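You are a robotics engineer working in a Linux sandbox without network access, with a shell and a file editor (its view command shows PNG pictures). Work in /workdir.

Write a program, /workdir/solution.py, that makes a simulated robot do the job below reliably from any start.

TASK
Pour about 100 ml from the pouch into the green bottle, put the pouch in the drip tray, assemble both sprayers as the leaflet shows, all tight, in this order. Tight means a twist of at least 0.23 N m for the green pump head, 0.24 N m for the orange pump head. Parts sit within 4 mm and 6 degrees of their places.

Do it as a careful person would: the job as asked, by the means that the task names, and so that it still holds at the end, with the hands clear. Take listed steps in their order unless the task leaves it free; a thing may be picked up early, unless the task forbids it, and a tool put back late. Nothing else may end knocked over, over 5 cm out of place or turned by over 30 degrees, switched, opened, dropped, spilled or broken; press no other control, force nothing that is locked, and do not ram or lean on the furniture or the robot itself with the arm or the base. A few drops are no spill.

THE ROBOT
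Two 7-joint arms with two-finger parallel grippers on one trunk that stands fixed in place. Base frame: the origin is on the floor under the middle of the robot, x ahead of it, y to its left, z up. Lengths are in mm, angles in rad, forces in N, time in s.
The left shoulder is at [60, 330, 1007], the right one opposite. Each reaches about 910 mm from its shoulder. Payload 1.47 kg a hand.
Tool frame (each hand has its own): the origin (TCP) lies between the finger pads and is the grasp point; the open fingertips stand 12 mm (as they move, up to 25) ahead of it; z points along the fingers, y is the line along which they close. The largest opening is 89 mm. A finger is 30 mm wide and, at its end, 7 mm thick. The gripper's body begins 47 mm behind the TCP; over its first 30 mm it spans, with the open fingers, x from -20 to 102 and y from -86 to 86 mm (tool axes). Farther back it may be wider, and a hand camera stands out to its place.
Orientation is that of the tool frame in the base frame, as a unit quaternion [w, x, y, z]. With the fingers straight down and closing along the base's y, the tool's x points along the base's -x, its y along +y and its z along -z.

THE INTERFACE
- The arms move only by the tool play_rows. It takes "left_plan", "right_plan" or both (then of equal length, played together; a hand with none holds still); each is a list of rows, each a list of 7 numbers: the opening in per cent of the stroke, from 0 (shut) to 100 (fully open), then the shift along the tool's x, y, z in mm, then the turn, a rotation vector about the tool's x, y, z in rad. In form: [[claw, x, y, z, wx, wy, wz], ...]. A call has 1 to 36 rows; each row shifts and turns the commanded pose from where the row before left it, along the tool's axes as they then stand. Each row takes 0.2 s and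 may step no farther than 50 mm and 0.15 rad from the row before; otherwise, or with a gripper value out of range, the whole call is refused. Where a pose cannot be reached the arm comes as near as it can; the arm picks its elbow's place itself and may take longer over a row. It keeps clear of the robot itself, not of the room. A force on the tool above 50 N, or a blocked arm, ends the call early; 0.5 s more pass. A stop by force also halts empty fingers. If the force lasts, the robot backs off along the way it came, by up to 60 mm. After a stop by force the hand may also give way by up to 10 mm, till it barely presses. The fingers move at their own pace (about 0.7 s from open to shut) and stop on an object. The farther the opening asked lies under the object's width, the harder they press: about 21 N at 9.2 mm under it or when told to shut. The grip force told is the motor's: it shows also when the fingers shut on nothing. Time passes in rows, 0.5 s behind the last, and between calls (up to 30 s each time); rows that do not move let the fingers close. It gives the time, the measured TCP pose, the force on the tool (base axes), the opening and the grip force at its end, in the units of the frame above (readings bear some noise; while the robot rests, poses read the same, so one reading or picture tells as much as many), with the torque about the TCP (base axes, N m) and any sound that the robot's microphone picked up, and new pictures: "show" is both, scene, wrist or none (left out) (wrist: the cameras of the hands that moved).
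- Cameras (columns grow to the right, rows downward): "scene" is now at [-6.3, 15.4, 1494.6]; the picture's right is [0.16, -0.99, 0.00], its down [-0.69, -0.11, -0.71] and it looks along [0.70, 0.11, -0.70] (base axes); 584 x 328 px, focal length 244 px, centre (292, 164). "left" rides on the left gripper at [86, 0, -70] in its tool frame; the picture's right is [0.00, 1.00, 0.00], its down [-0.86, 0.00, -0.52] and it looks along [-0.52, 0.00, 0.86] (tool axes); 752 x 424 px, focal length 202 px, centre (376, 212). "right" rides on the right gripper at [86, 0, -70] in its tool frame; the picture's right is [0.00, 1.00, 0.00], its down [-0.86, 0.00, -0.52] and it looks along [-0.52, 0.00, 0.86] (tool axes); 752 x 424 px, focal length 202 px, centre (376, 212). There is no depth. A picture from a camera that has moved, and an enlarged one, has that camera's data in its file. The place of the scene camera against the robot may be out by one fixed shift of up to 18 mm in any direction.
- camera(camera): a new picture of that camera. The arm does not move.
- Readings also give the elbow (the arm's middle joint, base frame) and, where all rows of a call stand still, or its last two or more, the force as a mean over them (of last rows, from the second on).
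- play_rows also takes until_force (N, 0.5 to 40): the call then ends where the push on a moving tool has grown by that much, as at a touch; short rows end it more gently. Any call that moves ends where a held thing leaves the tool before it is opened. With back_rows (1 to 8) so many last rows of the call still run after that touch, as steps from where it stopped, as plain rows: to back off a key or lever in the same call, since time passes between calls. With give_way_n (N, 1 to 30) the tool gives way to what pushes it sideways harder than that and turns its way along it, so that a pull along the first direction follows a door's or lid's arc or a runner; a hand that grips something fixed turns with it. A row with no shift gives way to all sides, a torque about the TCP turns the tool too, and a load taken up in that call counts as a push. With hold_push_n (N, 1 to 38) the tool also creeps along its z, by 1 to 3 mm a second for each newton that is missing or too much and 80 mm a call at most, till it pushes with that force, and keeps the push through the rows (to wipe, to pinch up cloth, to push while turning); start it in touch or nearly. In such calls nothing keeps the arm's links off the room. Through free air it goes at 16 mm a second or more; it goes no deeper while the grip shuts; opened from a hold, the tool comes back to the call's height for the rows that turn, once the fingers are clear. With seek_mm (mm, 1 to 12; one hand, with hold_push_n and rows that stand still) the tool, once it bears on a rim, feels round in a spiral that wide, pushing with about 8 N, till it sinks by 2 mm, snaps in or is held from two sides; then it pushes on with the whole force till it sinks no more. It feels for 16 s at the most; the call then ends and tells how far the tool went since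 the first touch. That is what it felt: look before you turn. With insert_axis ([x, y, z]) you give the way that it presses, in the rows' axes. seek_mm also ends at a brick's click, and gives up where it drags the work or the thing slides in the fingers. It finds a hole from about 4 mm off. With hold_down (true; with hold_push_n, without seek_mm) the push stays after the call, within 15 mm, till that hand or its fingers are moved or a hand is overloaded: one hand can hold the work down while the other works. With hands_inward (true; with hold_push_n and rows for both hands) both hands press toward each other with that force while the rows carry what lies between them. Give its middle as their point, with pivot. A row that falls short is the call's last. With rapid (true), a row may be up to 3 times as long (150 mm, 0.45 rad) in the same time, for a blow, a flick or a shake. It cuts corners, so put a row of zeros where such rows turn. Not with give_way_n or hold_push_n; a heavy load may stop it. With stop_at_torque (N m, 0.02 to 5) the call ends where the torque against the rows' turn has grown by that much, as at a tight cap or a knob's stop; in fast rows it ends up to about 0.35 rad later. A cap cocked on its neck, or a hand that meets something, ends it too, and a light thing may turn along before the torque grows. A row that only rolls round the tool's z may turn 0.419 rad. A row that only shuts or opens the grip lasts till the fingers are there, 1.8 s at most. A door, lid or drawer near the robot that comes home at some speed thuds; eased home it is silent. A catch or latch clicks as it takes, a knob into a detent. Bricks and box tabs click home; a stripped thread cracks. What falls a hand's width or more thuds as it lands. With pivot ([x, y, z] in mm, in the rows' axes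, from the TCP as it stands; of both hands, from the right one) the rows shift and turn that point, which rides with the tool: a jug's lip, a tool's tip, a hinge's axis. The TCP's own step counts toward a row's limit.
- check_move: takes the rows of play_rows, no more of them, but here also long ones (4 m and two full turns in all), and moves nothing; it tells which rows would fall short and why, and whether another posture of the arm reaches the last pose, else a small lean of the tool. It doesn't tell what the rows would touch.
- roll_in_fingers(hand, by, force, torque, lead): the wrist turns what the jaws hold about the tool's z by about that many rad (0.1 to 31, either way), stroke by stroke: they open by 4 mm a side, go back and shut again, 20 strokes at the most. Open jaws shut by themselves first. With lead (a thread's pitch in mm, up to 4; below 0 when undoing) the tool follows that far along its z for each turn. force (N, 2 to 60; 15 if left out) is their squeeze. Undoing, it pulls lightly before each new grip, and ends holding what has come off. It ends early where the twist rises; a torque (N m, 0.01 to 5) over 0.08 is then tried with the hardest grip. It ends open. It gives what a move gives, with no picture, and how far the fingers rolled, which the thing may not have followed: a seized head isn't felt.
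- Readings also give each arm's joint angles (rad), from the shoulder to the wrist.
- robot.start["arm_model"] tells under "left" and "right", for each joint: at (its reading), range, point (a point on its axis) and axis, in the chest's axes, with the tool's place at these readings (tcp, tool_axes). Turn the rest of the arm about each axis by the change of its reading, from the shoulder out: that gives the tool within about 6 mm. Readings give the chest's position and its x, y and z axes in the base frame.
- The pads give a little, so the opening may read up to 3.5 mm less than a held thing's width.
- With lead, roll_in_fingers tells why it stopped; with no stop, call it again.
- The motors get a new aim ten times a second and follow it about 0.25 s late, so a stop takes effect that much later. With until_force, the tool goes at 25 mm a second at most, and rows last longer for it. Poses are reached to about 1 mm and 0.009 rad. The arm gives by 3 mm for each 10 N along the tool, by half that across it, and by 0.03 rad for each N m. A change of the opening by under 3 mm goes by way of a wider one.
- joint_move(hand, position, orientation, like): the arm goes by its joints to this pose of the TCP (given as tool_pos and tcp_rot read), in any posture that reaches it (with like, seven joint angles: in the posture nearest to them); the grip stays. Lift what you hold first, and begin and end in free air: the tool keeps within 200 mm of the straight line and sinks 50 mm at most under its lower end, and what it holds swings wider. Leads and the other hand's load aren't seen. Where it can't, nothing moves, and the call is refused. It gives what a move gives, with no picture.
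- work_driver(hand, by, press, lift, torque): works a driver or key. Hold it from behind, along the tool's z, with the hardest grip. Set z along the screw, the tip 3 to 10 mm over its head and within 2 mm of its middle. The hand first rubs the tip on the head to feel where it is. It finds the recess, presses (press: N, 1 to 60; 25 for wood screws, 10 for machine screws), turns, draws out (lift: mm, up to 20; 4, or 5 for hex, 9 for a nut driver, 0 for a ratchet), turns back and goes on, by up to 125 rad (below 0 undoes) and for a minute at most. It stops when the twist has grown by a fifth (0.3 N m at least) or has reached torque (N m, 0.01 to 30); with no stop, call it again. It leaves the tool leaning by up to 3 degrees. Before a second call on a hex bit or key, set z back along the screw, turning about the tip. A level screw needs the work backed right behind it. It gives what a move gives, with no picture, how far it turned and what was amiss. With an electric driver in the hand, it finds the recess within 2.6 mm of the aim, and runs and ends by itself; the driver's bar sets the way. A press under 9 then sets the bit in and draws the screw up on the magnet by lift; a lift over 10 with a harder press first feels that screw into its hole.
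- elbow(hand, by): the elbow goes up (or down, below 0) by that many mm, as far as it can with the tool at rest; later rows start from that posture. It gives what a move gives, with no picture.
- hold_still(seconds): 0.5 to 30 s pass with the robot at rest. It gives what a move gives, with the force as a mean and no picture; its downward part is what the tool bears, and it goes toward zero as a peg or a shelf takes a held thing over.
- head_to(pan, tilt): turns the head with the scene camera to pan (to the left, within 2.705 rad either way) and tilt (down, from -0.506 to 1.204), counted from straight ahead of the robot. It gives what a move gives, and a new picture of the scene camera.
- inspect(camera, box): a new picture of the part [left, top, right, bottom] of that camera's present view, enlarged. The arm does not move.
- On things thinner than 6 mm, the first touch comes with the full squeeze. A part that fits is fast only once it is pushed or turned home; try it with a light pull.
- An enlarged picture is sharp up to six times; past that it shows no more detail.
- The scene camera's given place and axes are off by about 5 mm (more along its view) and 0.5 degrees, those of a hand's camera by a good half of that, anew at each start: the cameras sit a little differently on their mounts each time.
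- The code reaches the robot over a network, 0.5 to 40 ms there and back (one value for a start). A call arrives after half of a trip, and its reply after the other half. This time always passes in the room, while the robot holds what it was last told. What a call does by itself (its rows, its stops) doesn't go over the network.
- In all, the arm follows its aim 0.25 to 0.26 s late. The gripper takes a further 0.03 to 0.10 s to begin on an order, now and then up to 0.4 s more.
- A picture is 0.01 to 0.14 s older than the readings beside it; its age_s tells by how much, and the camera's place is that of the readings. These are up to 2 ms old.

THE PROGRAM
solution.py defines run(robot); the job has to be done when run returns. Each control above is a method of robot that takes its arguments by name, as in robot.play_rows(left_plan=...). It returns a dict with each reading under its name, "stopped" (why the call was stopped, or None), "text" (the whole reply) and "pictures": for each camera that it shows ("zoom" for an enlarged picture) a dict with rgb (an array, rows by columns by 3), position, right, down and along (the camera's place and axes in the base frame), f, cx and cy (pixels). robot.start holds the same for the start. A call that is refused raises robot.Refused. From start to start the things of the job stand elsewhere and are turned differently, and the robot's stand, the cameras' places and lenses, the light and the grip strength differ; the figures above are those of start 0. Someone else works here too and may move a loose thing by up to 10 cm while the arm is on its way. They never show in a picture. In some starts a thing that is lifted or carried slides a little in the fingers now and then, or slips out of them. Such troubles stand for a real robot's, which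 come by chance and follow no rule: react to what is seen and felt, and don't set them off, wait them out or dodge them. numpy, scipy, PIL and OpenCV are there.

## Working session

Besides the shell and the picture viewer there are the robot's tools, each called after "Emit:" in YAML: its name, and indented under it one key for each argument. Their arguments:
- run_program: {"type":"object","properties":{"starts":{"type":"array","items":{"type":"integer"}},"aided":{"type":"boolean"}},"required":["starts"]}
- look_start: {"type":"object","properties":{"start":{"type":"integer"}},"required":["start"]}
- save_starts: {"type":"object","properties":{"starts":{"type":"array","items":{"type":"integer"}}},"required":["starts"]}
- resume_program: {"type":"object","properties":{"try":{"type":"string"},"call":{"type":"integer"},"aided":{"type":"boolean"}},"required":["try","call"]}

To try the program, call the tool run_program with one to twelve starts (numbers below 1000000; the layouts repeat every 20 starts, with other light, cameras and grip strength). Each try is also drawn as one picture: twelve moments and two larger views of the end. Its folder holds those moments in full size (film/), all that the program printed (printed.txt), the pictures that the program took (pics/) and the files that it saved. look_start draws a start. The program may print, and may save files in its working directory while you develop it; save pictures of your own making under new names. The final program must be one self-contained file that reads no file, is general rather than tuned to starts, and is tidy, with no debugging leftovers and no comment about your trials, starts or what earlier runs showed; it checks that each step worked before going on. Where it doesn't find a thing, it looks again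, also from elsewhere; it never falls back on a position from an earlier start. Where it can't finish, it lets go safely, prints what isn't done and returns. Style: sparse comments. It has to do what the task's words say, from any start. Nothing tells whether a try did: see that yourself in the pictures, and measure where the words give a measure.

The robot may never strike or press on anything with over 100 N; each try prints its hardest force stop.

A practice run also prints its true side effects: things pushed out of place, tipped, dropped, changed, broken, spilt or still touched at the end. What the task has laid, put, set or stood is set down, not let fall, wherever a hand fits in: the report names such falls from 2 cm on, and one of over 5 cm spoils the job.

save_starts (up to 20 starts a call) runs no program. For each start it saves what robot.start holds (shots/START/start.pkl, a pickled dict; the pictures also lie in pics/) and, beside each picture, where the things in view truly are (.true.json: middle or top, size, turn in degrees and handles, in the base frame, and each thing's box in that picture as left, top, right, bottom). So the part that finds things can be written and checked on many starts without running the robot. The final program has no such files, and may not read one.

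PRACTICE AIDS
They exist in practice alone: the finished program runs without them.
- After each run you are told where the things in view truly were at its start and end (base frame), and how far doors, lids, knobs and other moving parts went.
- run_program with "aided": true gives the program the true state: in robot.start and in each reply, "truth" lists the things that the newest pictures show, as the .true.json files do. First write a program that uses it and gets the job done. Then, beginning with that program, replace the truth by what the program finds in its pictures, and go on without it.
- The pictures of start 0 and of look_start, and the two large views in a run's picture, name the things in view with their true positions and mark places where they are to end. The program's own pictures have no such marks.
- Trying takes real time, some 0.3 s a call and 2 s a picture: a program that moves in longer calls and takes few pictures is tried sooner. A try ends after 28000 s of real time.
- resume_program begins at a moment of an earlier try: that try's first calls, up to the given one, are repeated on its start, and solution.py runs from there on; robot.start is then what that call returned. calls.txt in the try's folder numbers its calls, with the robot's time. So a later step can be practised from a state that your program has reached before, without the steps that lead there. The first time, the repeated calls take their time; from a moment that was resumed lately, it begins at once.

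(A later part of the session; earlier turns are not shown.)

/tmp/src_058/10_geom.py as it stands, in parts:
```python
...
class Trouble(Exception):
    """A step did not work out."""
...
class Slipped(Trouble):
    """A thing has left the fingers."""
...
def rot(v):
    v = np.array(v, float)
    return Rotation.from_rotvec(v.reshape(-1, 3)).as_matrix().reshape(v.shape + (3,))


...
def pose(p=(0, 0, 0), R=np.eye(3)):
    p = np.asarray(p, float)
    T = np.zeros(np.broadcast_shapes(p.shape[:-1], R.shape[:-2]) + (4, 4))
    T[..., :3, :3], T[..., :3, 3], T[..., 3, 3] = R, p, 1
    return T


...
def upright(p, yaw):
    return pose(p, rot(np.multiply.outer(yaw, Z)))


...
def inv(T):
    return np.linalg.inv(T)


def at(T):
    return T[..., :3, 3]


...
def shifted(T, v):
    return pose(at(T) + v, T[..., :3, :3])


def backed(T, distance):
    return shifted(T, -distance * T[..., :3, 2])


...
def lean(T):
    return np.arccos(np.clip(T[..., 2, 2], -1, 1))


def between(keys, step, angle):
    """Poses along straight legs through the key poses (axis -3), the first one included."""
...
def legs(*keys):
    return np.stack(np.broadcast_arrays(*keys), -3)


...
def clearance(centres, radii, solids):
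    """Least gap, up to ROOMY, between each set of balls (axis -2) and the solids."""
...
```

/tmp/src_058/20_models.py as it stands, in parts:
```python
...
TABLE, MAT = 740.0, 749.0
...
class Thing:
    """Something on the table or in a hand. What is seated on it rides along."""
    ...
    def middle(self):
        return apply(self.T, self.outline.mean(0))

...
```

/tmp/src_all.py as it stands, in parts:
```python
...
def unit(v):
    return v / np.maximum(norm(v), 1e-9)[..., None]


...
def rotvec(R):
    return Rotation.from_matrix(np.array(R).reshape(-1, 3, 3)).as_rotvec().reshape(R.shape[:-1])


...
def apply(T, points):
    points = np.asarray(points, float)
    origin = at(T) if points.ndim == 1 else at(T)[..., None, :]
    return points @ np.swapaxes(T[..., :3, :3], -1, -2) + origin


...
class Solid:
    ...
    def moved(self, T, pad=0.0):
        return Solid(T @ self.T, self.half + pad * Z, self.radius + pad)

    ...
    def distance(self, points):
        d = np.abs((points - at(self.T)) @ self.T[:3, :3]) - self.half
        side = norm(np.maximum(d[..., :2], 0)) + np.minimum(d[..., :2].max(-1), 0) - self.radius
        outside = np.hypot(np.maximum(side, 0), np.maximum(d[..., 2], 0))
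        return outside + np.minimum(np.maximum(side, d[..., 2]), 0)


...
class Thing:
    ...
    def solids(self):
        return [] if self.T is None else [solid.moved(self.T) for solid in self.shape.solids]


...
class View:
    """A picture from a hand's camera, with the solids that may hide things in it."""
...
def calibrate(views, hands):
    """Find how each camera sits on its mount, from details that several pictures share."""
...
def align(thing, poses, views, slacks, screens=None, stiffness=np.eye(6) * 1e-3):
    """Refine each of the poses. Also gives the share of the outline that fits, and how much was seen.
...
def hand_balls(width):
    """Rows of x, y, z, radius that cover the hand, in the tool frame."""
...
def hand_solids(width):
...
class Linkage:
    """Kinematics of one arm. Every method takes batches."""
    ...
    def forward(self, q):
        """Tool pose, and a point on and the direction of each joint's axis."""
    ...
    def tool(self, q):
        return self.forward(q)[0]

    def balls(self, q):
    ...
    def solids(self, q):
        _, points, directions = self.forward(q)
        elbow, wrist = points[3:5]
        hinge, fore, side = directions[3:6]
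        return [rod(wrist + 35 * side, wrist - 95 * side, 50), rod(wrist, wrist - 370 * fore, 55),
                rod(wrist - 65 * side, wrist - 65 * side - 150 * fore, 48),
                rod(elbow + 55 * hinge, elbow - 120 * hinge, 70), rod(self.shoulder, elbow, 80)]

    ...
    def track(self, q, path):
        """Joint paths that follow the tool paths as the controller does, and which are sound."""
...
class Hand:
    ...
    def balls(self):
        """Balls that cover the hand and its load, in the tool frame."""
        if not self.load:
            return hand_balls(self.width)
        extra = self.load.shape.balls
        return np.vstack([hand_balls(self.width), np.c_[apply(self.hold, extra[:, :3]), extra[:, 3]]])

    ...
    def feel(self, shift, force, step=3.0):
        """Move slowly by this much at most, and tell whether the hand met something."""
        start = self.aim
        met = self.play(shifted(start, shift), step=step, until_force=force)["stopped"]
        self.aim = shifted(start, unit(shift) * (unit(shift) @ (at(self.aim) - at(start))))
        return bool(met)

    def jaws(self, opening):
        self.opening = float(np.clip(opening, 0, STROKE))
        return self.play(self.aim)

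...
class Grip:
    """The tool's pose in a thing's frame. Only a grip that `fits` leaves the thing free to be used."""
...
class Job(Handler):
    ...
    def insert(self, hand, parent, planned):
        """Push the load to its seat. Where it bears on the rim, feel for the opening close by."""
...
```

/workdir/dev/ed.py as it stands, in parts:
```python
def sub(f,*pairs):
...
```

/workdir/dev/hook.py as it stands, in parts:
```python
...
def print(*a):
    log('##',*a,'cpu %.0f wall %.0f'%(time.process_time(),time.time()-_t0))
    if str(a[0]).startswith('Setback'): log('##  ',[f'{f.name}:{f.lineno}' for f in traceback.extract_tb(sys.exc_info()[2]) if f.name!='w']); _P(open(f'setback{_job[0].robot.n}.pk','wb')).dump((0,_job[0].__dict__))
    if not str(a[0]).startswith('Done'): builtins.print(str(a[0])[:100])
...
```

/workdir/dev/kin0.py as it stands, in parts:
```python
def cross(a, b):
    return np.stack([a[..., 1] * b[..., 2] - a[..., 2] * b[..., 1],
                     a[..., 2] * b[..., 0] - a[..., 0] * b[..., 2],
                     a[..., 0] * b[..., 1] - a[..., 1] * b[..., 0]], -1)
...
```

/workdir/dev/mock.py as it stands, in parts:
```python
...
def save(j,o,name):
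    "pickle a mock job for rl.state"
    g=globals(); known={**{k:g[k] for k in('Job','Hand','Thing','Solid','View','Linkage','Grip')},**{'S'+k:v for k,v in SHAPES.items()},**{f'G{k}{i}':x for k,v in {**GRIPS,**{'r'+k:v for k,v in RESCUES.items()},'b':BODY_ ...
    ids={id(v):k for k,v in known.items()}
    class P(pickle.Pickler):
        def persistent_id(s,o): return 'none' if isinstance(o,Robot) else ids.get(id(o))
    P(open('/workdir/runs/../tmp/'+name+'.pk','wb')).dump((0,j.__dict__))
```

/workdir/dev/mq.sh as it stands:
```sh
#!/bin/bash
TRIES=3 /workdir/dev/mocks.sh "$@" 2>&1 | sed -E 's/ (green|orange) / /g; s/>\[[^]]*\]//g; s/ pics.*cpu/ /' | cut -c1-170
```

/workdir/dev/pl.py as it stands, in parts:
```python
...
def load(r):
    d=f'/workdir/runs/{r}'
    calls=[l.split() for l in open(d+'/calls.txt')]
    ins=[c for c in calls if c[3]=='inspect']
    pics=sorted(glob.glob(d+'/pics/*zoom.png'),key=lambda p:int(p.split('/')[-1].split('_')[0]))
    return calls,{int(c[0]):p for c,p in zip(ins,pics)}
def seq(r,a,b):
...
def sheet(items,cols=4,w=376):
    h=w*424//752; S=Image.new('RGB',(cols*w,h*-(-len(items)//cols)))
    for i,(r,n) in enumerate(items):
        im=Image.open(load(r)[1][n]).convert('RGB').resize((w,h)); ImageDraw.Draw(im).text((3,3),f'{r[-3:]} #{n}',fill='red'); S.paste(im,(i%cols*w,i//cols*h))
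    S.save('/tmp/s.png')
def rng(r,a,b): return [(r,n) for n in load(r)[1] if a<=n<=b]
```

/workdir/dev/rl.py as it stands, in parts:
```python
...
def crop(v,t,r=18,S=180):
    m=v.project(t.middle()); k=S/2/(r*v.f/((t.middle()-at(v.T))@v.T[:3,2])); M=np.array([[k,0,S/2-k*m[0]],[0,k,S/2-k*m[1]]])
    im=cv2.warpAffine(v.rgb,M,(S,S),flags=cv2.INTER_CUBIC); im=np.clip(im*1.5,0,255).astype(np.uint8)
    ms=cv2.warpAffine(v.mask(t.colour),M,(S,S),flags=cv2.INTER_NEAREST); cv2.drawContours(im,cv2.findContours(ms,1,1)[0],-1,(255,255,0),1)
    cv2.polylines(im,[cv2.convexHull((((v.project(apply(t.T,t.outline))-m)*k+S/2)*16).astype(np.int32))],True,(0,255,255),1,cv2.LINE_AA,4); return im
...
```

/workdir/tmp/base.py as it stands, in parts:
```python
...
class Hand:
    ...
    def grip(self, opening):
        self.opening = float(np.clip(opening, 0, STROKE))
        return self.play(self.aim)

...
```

```bash
cd /workdir; ./py <<'E'
st=pickle.load(open('/workdir/shots/0/start.pkl','rb'))
L=Linkage(st['arm_model']['left'],st['chest position']); R=Linkage(st['arm_model']['right'],st['chest position'])
ql=np.array([0.806, 0.796, -0.237, 1.319, -0.747, 1.761, -0.78])*L.signs; qr=np.array([0.166, 0.586, 0.298, 1.04, 0.653, 1.374, -1.433])
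T,P,D=L.forward(ql); Tr=R.tool(qr)
A=np.array([D[4],D[5],np.cross(D[4],D[5])]); print(A.round(2))
for p in ([567,13,1128],[555,15,1118]): print((A@(p-P[4])).round())
print((A@unit(np.array([6.2,-1.1,5.5]))).round(2))
b=hand_balls(88.7); c=apply(Tr,b[:,:3])
for s in L.solids(ql)[:3]: d=s.distance(c)-b[:,3]; print(d.min().round(),b[d.argmin()].round(),(A@(c[d.argmin()]-P[4])).round())
import re,glob
for f in sorted(glob.glob('/workdir/runs/05[49]*/log.txt')):
    W=[];h=None
    for l in open(f):
        if 'STEP 2' in l: break
        if 'jaws<clasp' in l: h=re.search(r' ([LR]) \[',l)[1]; W.append([])
        if 'let_go' in l: h=None
        m=h and l[0]=='#' and re.search(h+r' \[[^w]*w([\d.]+)',l)
        if m: W[-1].append(float(m[1]))
    print(f[14:27],[(w[0],round(min(w)-w[0],1),round(max(w)-w[0],1)) for w in W])
from PIL import Image
S=Image.new('RGB',(1280,720))
import glob
for i,f in enumerate([sorted(glob.glob('/workdir/runs/060_start116/film/*'))[k] for k in (11,3,6,0)]):
    im=Image.open(f); print(im.size); w,h=im.size; S.paste(im.crop((w*.2,0,w*.8,h*.6) if i==0 else (0,0,w,h)).resize((640,360)),(i%2*640,i//2*360))
S.save('/tmp/s.png')
E
```

```text
[[ 0.74 -0.45 -0.5 ]
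 [ 0.65  0.3   0.7 ]
 [-0.16 -0.84  0.51]]
[ -8.  83. -10.]
[-13.  69. -15.]
[0.28 0.9  0.32]
44.0 [-12. -48.   9.   4.] [-10.  83. -38.]
28.0 [ -8. -51.  -6.   8.] [-13.  88. -24.]
99.0 [ -8. -51.  -6.   8.] [-13.  88. -24.]
054_start42/l [(24.8, 0.0, 0.0), (42.0, -0.9, 0.0)]
054_start44/l [(24.6, 0.0, 0.0), (18.1, 0.0, 0.0), (41.3, 0.0, 0.0)]
054_start45/l [(38.8, 0.0, 0.0), (42.8, 0.0, 0.0)]
054_start46/l [(11.8, 0.0, 0.0), (17.6, 0.0, 0.4), (41.2, 0.0, 0.0)]
054_start52/l [(0.0, 0.0, 54.9), (23.1, 0.0, 0.0), (60.4, 0.0, 0.0), (23.5, 0.0, 0.0), (17.5, 0.0, 0.0), (33.8, 0.0, 0.0), (17.4, 0.0, 0.0), (41.3, 0.0, 0.0)]
054_start53/l [(18.1, 0.0, 0.0), (41.6, 0.0, 0.0)]
054_start55/l [(21.1, 0.0, 0.0), (41.2, -0.8, 0.0)]
054_start58/l [(17.8, 0.0, 0.0), (40.8, 0.0, 0.0)]
054_start59/l [(34.1, 0.0, 0.0), (42.5, 0.0, 0.0)]
054_start60/l [(40.9, 0.0, 0.0)]
054_start61/l [(17.8, 0.0, 0.0), (33.4, -0.5, 0.0), (38.6, -1.0, 0.0), (51.9, 0.0, 0.0), (33.9, 0.0, 0.0), (38.8, 0.0, 0.0)]
054_start63/l [(12.5, -0.7, 0.0), (41.5, 0.0, 0.0)]
059_start111/ [(17.5, 0.0, 0.0), (17.9, 0.0, 0.0), (42.6, -0.5, 0.0), (40.9, 0.0, 0.0)]
059_start115/ [(21.0, -1.7, 0.0), (41.2, -2.2, 0.0)]
059_start116/ [(17.5, 0.0, 0.5), (40.8, -0.5, 0.0)]
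059_start119/ [(33.8, 0.0, 0.0), (43.1, 0.0, 0.0)]
(640, 400)
(640, 400)
(640, 400)
(640, 400)
```

View /tmp/s.png

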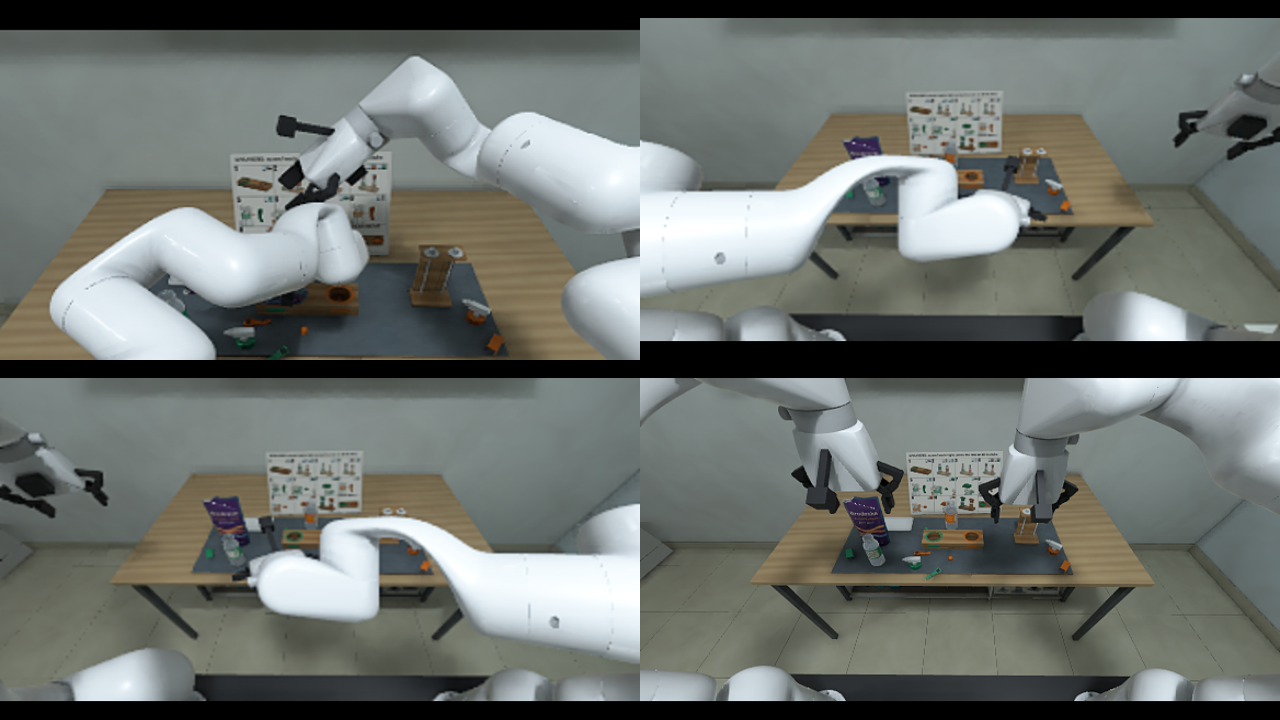

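```bash
cd /workdir; grep -A1 -E "t=(4[5-9]|8[7-9]|9[01]) jump" runs/059_start116/log.txt | cut -c1-120; ./py <<'E'
from PIL import Image,ImageDraw
import re,glob
st=pickle.load(open('/workdir/shots/0/start.pkl','rb'))
L=Linkage(st['arm_model']['left'],st['chest position']); R=Linkage(st['arm_model']['right'],st['chest position']); print(L.signs,R.signs)
import json
c=json.load(open('/workdir/runs/058_start116/pics/000_scene.json'))
ql=np.array([0.806, 0.796, -0.237, 1.319, -0.747, 1.761, -0.78])*L.signs; qr=np.array([0.166, 0.586, 0.298, 1.04, 0.653, 1.374, -1.433])
im=Image.open(sorted(glob.glob('/workdir/runs/060_start116/film/*'))[11]).convert('RGB').crop((0,20,640,380)).resize((1168,656)); d=ImageDraw.Draw(im)
def pr(p):
    v=p-c['position']; z=v@c['along']; return 2*np.array([c['cx']+c['f']*(v@c['right'])/z,c['cy']+c['f']*(v@c['down'])/z]),2*c['f']/z
for K,q in((L,ql),(R,qr)):
    for p,r in zip(*K.balls(q)):
        u,s=pr(p); d.ellipse([*(u-r*s),*(u+r*s)],outline='red')
im.save('/tmp/s.png')
E
```

```text
#34 t=48 jump<sweep<travel ~2.9 L [498.3 58.4 1089.5] F[0.2 -0.1 0.1] Tz0.0 w88.7 
   q l [0.346, -0.065, 0.234, 1.831, -0.07, 1.145, -0.136] [0.36, -0.06, 0.22, 1.83, -0.07, 1.15, -0.13]
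--
#66 t=90 jump<sweep<travel ~3.8 R [631.5 -217.1 1090.3] F[0.5 -0.1 -0.4] Tz0.0 w88.7 
   q r [-0.342, 0.246, 0.34, 1.553, 0.62, 1.292, -1.566] [-0.35, 0.24, 0.35, 1.56, 0.62, 1.29, -1.57]
[-1.  1. -1.  1. -1.  1. -1.] [1. 1. 1. 1. 1. 1. 1.]
```

View /tmp/s.png

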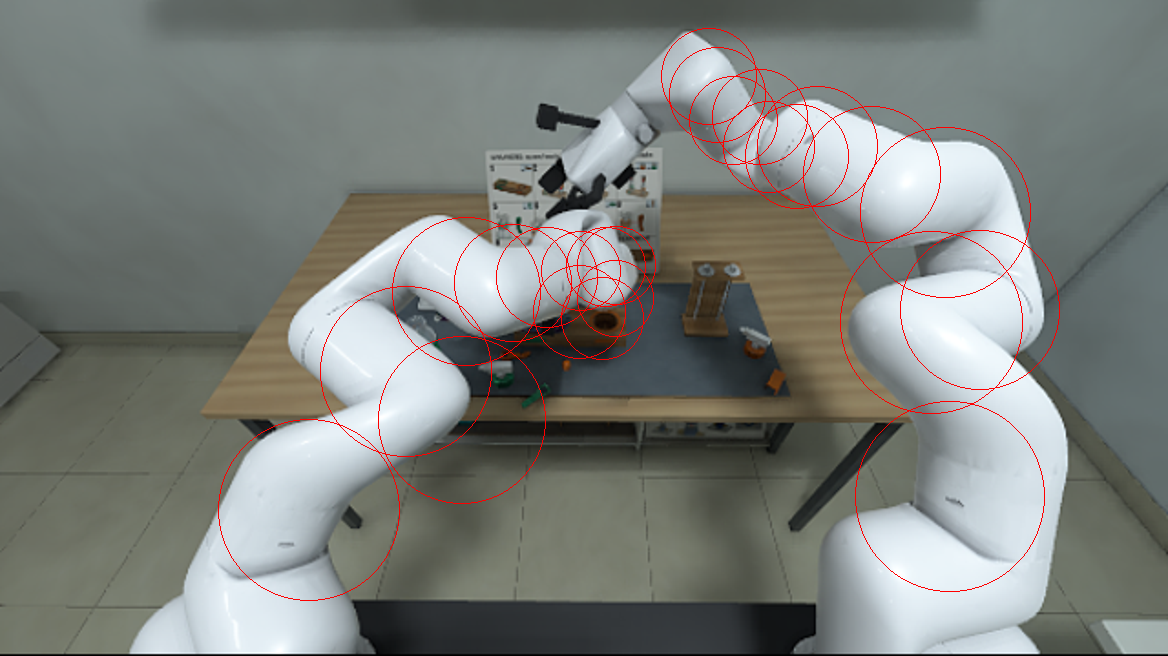

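```bash
cd /workdir/dev; grep -n -A4 "^def about\|^def lean\|^def between" src/10_geom.py; python3 - <<'E'
from ed import sub
sub('40','''        flip = np.sign(model["axis"][0][2])
''','''        self.flip = flip = np.sign(model["axis"][0][2])  # the arms are mirror images
''','''        hinge, fore, side = (directions[..., i, :] for i in (3, 4, 5))
''','''        hinge, fore, side = (directions[..., i, :] * self.flip ** i for i in (3, 4, 5))
''','''        hinge, fore, side = directions[3:6]
''','''        hinge, fore, side = (directions[i] * self.flip ** i for i in (3, 4, 5))
''')
sub('50','''NEAREST = 310  # the tool stays this far ahead of the trunk
''','''NEAREST = 310  # the tool stays this far ahead of the trunk
TAPER = 4.8  # mm up the pouch for each mm that it gets thinner
''','''        self.aim, self.opening = self.T, self.width
''','''        self.aim, self.opening, self.clasped = self.T, self.width, self.width
''','''    def frame(self, T, points):''','''    @property
    def level(self):
        """Whether the load has to be carried upright."""
        return bool(self.load) and (self.load.wet or self.load is self.cell.stand)

    def check_load(self):
        """Tell from the opening whether the load is gone, or the pouch has slid down in the fingers."""
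        thing, sunk = self.load, TAPER * (self.clasped - self.width)
        if self.width < self.grip.width / 3:
            self.load, self.aim = None, self.T
            raise Slipped(f"the {thing} slipped out of the fingers")
        if thing.kind == "pouch" and sunk > 20:
            self.clasped = self.width
            if lean(thing.T) < 0.85:
                held = shifted(inv(self.hold), sunk * Z)
                self.grip = Grip(held, self.width, spare=50, entry=backed(held, 75))
                self.hold, self.aim, self.exit = inv(held), self.T, shifted(self.T, sunk * Z)
                raise Trouble("the pouch has slid down in the fingers")

    def frame(self, T, points):''',
'''            comfort += (0.4 if self.load else 0.1) * np.abs(Q - self.q).max(-1)''',
'''            comfort += (0.1 + 0.3 * bool(self.load) + 0.6 * self.level) * np.abs(Q - self.q).max(-1)''',
'''        return np.vstack([nodes, np.clip(extra''','''        if self.level and scattered:
            T = self.link.tool(extra)
            righted = pose(at(T), rot(np.cross((T @ self.hold)[:, :3, 2], Z)) @ T[:, :3, :3])
            extra = self.link.track(extra, between(legs(T, righted), 60, 0.25))[0][:, -1]
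        return np.vstack([nodes, np.clip(extra''',
'''            T = self.link.tool(Q)
            return np.array([clearance(apply(T, balls[:, :3]), balls[:, 3], solids), T[:, 0, 3] - nearest,
                             clearance(*self.link.balls(Q), solids) + 8, highest - T[:, 2, 3]])
''','''            T = self.link.tool(Q)
            rows = [clearance(apply(T, balls[:, :3]), balls[:, 3], solids), T[:, 0, 3] - nearest,
                    clearance(*self.link.balls(Q), solids) + 8, highest - T[:, 2, 3]]
            return np.array(rows + [100 * (0.85 - lean(T @ self.hold))] if self.level else rows)
''','''            path = self.link.tool(np.linspace(a, b, len(Q) // 8 + 3))
            if self.load and (self.load.wet or self.load is self.cell.stand):
                leans = lean(path @ self.hold)
                if leans.max() > max(leans[0], leans[-1]) + 0.2:
                    return False
            if b[5] > UNBENT:
                return True
''','''            if b[5] > UNBENT:
                return True
            path = self.link.tool(np.linspace(a, b, len(Q) // 8 + 3))
''','''        self.jaws(0)
        if abs(''','''        self.jaws(0)
        self.clasped = self.width
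        if abs(''','''        way = at(target) - at(self.exit)
        if self.feel(way, 5, step=5):
            if (at(target) - at(self.T)) @ unit(way) > 3.5:
                raise Trouble(f"the fingers met something on their way to the {thing}")
            self.go(shifted(self.aim, -1.2 * unit(way)))
''','''        way = at(target) - at(self.exit)
        end = at(self.aim) + way
        while self.feel(end - at(self.aim), 5, step=5):
            arrived = (at(target) - at(self.T)) @ unit(way) < 3.5
            self.go(shifted(self.aim, -(1.2 if arrived else 7) * unit(way)))
            if arrived:
                break
            if self.opening < grip.opening:
                raise Trouble(f"the fingers met something on their way to the {thing}")
            self.jaws(grip.opening - 8)  # they may have caught on something beside it
''')
sub('60','''            if hand.load and hand.width < hand.grip.width / 3:
                lost, hand.load = hand.load, None
                raise Slipped(f"the {lost} slipped out of the fingers")
''','''            if hand.load:
                hand.check_load()
''')
E
cd ..; cat dev/mocks.sh; mkdir -p /tmp/bg; (dev/mq.sh 11 15 16 9 0 1 2 3 4 5 6 7 8 10 12 13 14 17 18 19 > /tmp/bg/all.txt 2>&1 &) ; cd dev; python3 - <<'E'
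from pl import *
c,P=load('058_start119')
k=''.join(x[3][0] for x in c)
import re
for m in re.finditer('[ph]{50,}',k): print(m.start(),m.end(),c[m.start()][1])
E
```

```text
116:def about(point, v):
117-    """The turn by rotation vector v about a point."""
118-    return pose(point) @ turn(v) @ pose(-point)
119-
120-
--
126:def lean(T):
127-    return np.arccos(np.clip(T[..., 2, 2], -1, 1))
128-
129-
130:def between(keys, step, angle):
131-    """Poses along straight legs through the key poses (axis -3), the first one included."""
132-    out = [keys[..., 0, :, :]]
133-    for k in range(1, keys.shape[-3]):
134-        A, B = keys[..., k - 1, :, :], keys[..., k, :, :]
#!/bin/bash
cd /workdir/dev; export OMP_NUM_THREADS=1 OPENBLAS_NUM_THREADS=1
echo "$@" | tr ' ' '\n' | timeout 570 xargs -P2 -I{} sh -c 'python3 mock.py {} > /tmp/mock{}.txt 2>&1'; for n in "$@"; do uniq -c /tmp/mock$n.txt | cut -c6-; rm -f /tmp/mock$n.txt; done
483 568 718.2
581 666 826.3
976 1045 1393.2
1087 1177 1562.0
```

```bash
cd /workdir/dev; python3 - <<'E'
from pl import *
r='058_start119'
seq(r,466,500); seq(r,560,592); seq(r,1075,1100)
sheet(rng(r,470,484)[-4:]+rng(r,568,582)[-4:]+rng(r,1060,1088)[-4:]+rng(r,1177,1200)[:4])
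E
```

```text
J3.9 R0.7 R2.5 R0.9 R1.1 J1.3 J2.0 h1.0 P#474(+46,t699)[685, 55, 1033]
 J2.5 J2.5 h1.0 P#478(+46,t705)[416, 54, 917]
 J4.4 J3.5 h1.0 P#482(+46,t714)[663, 200, 1060]
 J3.2 R1.5 h1.0 R1.4 R1.9 R0.7 R0.7 h1.1 R0.7 R1.8 R0.7 R0.7 h1.0 R0.7 R1.8 R0.7 R0.7 R1.8
R2.0 R0.7 R0.9 R1.6 R0.7 R0.7 R1.5 R0.7 R0.9 J0.7 h1.0 P#571(+49,t807)[684, 55, 1032]
 J2.5 J2.2 h1.1 P#575(+49,t813)[412, -41, 967]
 J4.6 J2.0 J2.0 h1.0 P#580(+49,t822)[664, 200, 1060]
 J3.2 R0.7 h1.0 R0.7 R1.6 R0.7 R0.7 h1.1 R0.7 R1.6 R0.7 R0.8
J2.3 h1.0 P#1077(+61,t1540)[430, -112, 1022]
 J3.7 J2.7 J2.3 h1.0 P#1082(+61,t1549)[503, 47, 1022]
 J2.5 J2.4 R1.1 J3.6 J1.7 R1.5 R2.5 R1.6 R0.9 R1.9 R0.7 R0.7 R2.0 R0.7 R0.7 R2.0 R0.7 R0.7
```

View /tmp/s.png

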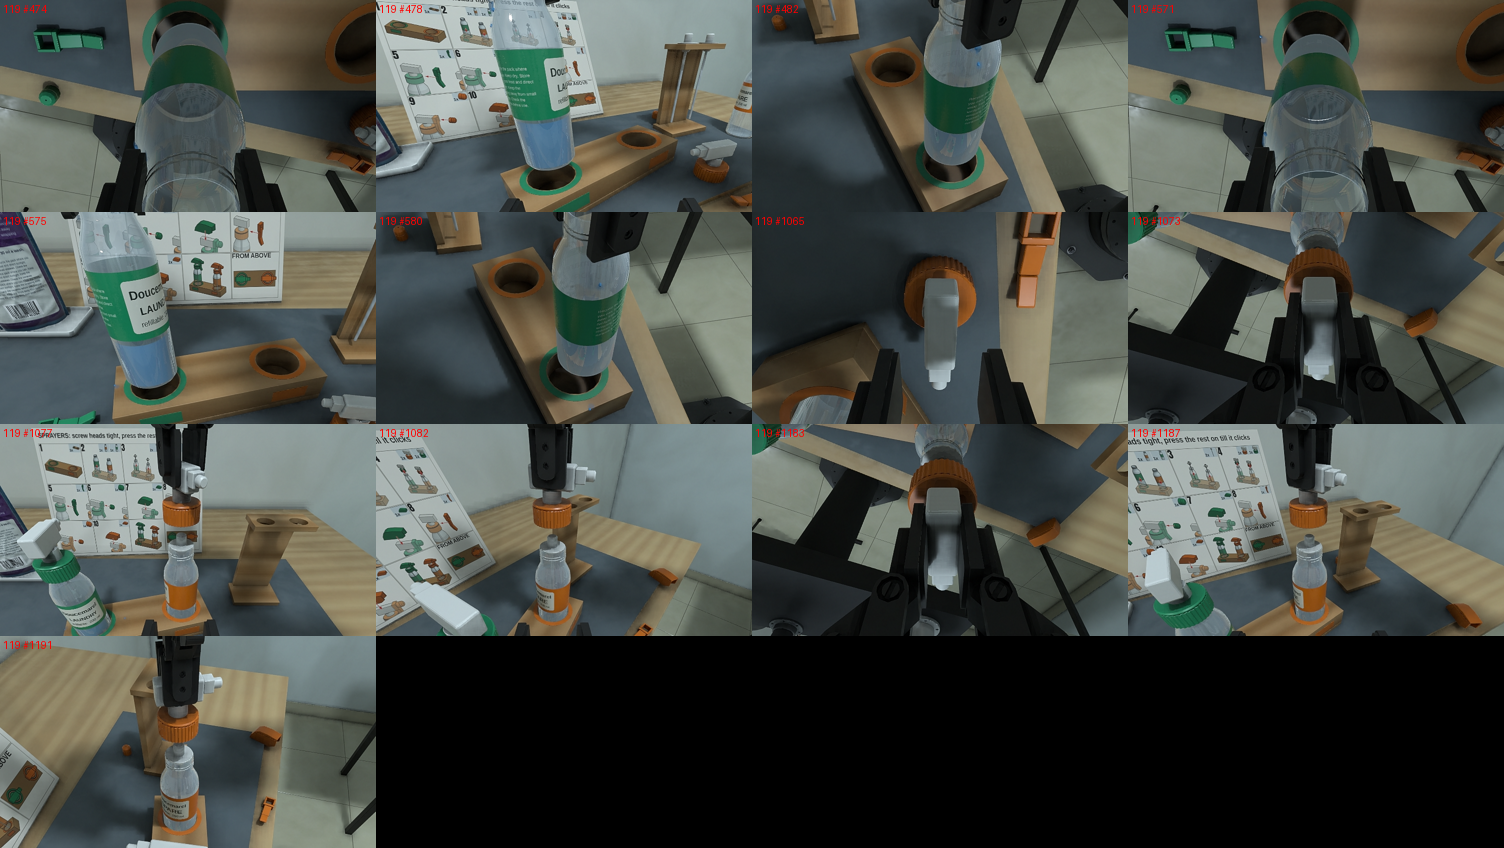

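```bash
cd /workdir; cat > /tmp/o.py <<'E'
import sys; sys.path.insert(0,'/workdir/dev')
import pl,json,types
from PIL import Image
r='058_start119'; calls,P=pl.load(r)
H=[types.SimpleNamespace(name=n,mount=np.eye(4),grey=np.array(g,float)) for n,g in(('left',[77,90,94]),('right',[62,73,76]))]
def V(n,h):
    p=json.load(open(P[n][:-3]+'json')); p['rgb']=np.array(Image.open(P[n]).convert('RGB')); return View(p,H[h],[])
ns=list(P)[:20]; vs=[V(n,i>=10) for i,n in enumerate(ns)]
calibrate(vs,H)
for h in H: print(at(h.mount),rotvec(h.mount[:3,:3])*1000)
n3=[n for n in P if n>666][:3]; print(n3)
for a,b,c in((474,478,482),(571,575,580),n3):
    v=[V(a,1),V(b,0),V(c,0)]; T=v[0].given@inv(LENS); print(a,'tcp',at(T),T[:3,2])
    for x in v: x.screens=[s.moved(T) for s in hand_solids(34)[:4]]
    bo=Thing('bottle','green'); bo.T=T@inv(GRIPS['bottle'][3].T); ho=Thing('holder'); ho.T=upright([620,-39,MAT],rad(-75))
    p,q=align(ho,ho.T[None],v[1:],np.geomspace(8,3,8),bo.solids(),RESTING+NUDGE); print(' seat',apply(p[0],[-75,0,0]),q)
    pinch_,R=apply(T,15*Z),np.kron(np.eye(2),T[:3,:3]); R[3:, :3] = np.cross(pinch_ - bo.middle(), R[:3, :3].T).T
    p,q=align(bo,bo.T[None],v,np.geomspace(24,3,8),ho.solids(),R @ (NUDGE * [1.5, 30, 1.5, 100, 1.5, 100]) @ R.T); print(' foot',at(bo.T),at(p[0]),apply(p[0],140*Z),np.degrees(lean(p[0])),q)
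pl.seq(r,n3[-1],n3[-1]+30)
for a in(1073,1183): T=V(a,1).given@inv(LENS); print(a,'tcp',at(T),T[:3,0])
pl.seq(r,1191,1225)
E
./py < /tmp/o.py; sed -n 76,84p dev/src/20_models.py; for d in runs/058*; do python3 - <<E
import re
k=''.join(l.split()[3][0] for l in open('$d/calls.txt')); print('$d'[-3:],[(m.start(),m.group().count('p')//3) for m in re.finditer('[ph]{20,}',k) if 'hhh' not in m.group()[:40]])
E
done
```

```text
[1.08 2.03 1.8 ] [-3.09  1.06  1.66]
[-1.58 -2.32  1.98] [-4.03 -3.07 -1.25]
[670, 674, 678]
474 tcp [602.18  32.11 963.2 ] [ 0. -0. -1.]
 seat [601.5   32.93 749.  ] [0.76]
 foot [602.53  31.53 806.75] [601.61  31.03 808.23] [602.1   31.85 948.23] 0.39150306267451584 [0.69]
571 tcp [601.74  33.05 961.73] [ 0.  0. -1.]
 seat [601.59  32.83 749.  ] [0.78]
 foot [602.36  33.29 805.29] [596.98  31.69 806.69] [599.99  32.49 946.65] 1.2755722355017234 [0.57]
670 tcp [ 563.35 -269.11  948.24] [ 0.03  0.   -1.  ]
 seat [600.59  33.44 749.  ] [0.]
 foot [ 568.06 -268.58  791.87] [ 560.29 -268.87  790.71] [ 560.68 -269.26  930.71] 0.2234002847328126 [0.15]
P#678(+52,t930)[598, -65, 977]
 J3.4 R0.7 R4.3 R0.9 R1.1 J2.2 J2.3 J1.3 h1.0 P#688(+52,t948)[509, 266, 1154]
 J1.8 J3.4 h1.0 P#692(+52,t954)[624, 627, 1223]
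 J2.1 h1.1 P#695(+52,t957)[326, 643, 1124]
 J1.1 h1.0 P#698(+52,t959)[399, 577, 1182]
 J2.6 h1.1 P#701(+52,t963)[602, 321, 1267]
 J1.5 h1.0 P#704(+52,t965)[658, 202, 1268]
 J1.8 J1.6 h1.0 P#708(+52,t970)[391, 355, 1201]

1073 tcp [ 639.7  -111.58  999.41] [0.9  0.45 0.  ]
1183 tcp [ 640.14 -112.12  999.77] [0.89 0.45 0.  ]
P#1191(+63,t1681)[575, 124, 1116]
 R0.9 J2.8 J2.3 J1.3 R0.7 R2.5 R1.6 R0.9 R2.5 R0.8 R5.5 R0.7 R0.9 R5.7 R0.9 R5.5 R0.7 R0.9 R5.7 R1.0 R5.5 R0.8 R0.9 R5.8 R0.9 R0.9 R1.1 h1.0 h1.0 h1.0 h1.0 R1.1 h1.0 h1.0
    "bottle": Shape(
        [post(26, 0, 122), post(17, 122, 150)],
        [beads([0, 0, 26], [0, 0, 104], 26), beads([0, 0, 133], [0, 0, 133], 17)]
        + [beads([x, -13, 8], [x, 13, 8], 8) for x in (-13, 13)],
        [("own", rings((26.2, 52), (26.2, 102)))],
        attitudes((0 * X, 1), (90 * X, 5)), (42, 85), [85, 40], is_round=True, vivid=0.9),
    "tube": Shape(
        [post(3.5, 0, 140), post(16.5, 139, 144), post(6.5, 144, 156)],
        [beads([0, 0, 4], [0, 0, 130], 4)],
101 []
103 []
107 []
108 [(1228, 6)]
109 []
110 []
111 [(1079, 6)]
114 []
115 [(1075, 6)]
116 []
117 [(1477, 6)]
119 [(483, 26), (581, 26), (976, 16), (1087, 28), (1377, 6)]
```

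```bash
cd /workdir/dev; python3 - <<'E' | sed 's/R0.7/./g; s/h1.[01]/h/g'
from pl import *
r='058_start119'
seq(r,483,568); seq(r,581,668); seq(r,976,1046); 
c,P=load(r)
seq(r,770,860)
E
cat /tmp/bg/all.txt; ls /tmp/mock*.txt
```

```text
J3.2 R1.5 h R1.4 R1.9 . . h . R1.8 . . h . R1.8 . . R1.8 . . h R0.8 R1.7 . . R1.7 . . R1.9 . . h . R1.8 . . R1.7 . R0.9 R1.5 . . R1.8 . . R1.8 . R0.8 R1.6 R0.8 . R1.8 . . R1.6 . . R1.5 . . R1.9 R0.6 R0.9 R1.6 R0.8 R0.6 R1.9 . . R1.6 . . h . R1.6 . . R2.0 . R0.9 R1.6 . . R1.5 . R0.9
J3.2 . h . R1.6 . . h . R1.6 . R0.8 R1.5 . . R1.7 R0.8 . R1.6 . . h . R1.7 . . R1.7 R0.8 . R1.7 . . R1.5 R0.8 . h . R1.5 . . R1.7 . . R1.7 . R0.8 R1.7 R0.8 . R1.8 . . R1.7 . . R1.7 . . R1.7 R0.8 R0.8 R1.6 R0.8 . R1.7 R0.8 . R1.8 . . h . R1.7 . . R1.8 R0.8 R0.8 R1.6 . . h . R1.4 . R0.9 J2.2 J1.0
J1.2 . R2.3 R1.6 R0.9 R1.8 . . R1.8 R0.8 . h . R1.9 . R0.9 R1.9 . . R1.8 . . R2.8 R1.2 R5.7 R0.8 R1.1 R5.7 R0.9 R5.5 . R0.9 R5.8 R0.9 R5.5 . R0.9 R5.7 R1.3 R0.9 R1.2 h h h h R1.1 h h h h R1.2 h h h h R1.1 h h h h R1.1 h h h h . R0.9 R1.4 R1.2 R1.3 J1.5
J3.3 h P#772(+54,t1071)[504, -443, 976]
 J4.8 J2.7 h P#776(+54,t1079)[564, -192, 1050]
 J2.5 J4.8 h P#780(+55,t1088)[355, -501, 899]
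 R1.1 J1.9 J1.7 J1.3 h P#786(+55,t1094)[625, -229, 1020]
 h P#788(+55,t1096)[625, -229, 1020]
 J3.2 h P#791(+55,t1100)[580, -91, 977]
 J3.2 R1.0 R2.3 R0.9 R1.1 J1.2 J1.4 h P#800(+55,t1112)[684, 55, 1033]
 J2.4 J2.0 h P#804(+55,t1117)[439, -40, 1010]
 J2.9 J2.6 J1.7 h P#809(+55,t1126)[653, 147, 1114]
 J3.1 R0.8 R3.9 R0.9 R1.3 J1.3 J2.4 h P#818(+55,t1140)[589, -196, 976]
 J3.4 J3.3 h P#822(+56,t1148)[589, -545, 976]
 J4.4 J1.7 h P#826(+56,t1155)[428, -370, 932]
 R1.0 J2.0 J2.4 J1.5 h P#832(+56,t1163)[724, -367, 1019]
 h P#834(+56,t1164)[724, -367, 1019]
 J2.7 J2.1 h P#838(+56,t1170)[589, -194, 977]
 J2.6 J2.7 . R2.3 R1.6 R1.1 J1.2 J0.8 h P#848(+56,t1184)[723, -90, 1034]
 J3.1 J2.4 h P#852(+56,t1190)[412, -40, 968]
 J3.3 J3.2 h P#856(+56,t1198)[584, 97, 1051]
 J3.7 R1.1 R1.7 .
/tmp/mock11.txt
/tmp/mock15.txt
/tmp/mockall0.txt
/tmp/mockall1.txt
/tmp/mockall10.txt
/tmp/mockall11.txt
/tmp/mockall12.txt
/tmp/mockall13.txt
/tmp/mockall14.txt
/tmp/mockall15.txt
/tmp/mockall16.txt
/tmp/mockall17.txt
/tmp/mockall18.txt
/tmp/mockall19.txt
/tmp/mockall2.txt
/tmp/mockall3.txt
/tmp/mockall4.txt
/tmp/mockall5.txt
/tmp/mockall6.txt
/tmp/mockall7.txt
/tmp/mockall8.txt
/tmp/mockall9.txt
```

```bash
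cd /workdir/dev; python3 - <<'E'
from pl import *
r='058_start110'
c,P=load(r)
ns=[n for n in P if 560<n<800]
print(ns)
sheet([(r,n) for n in ns][:54],6,250)
E
```

```text
[562, 565, 568, 573, 578, 581, 585, 591, 594, 598, 612, 615, 619, 623, 627, 630, 634, 642, 646, 649, 657, 660, 664, 669, 672, 675, 688, 691, 698, 718, 722, 725, 729, 739, 743, 753, 757, 760, 764, 774, 778, 788, 792, 796]
```

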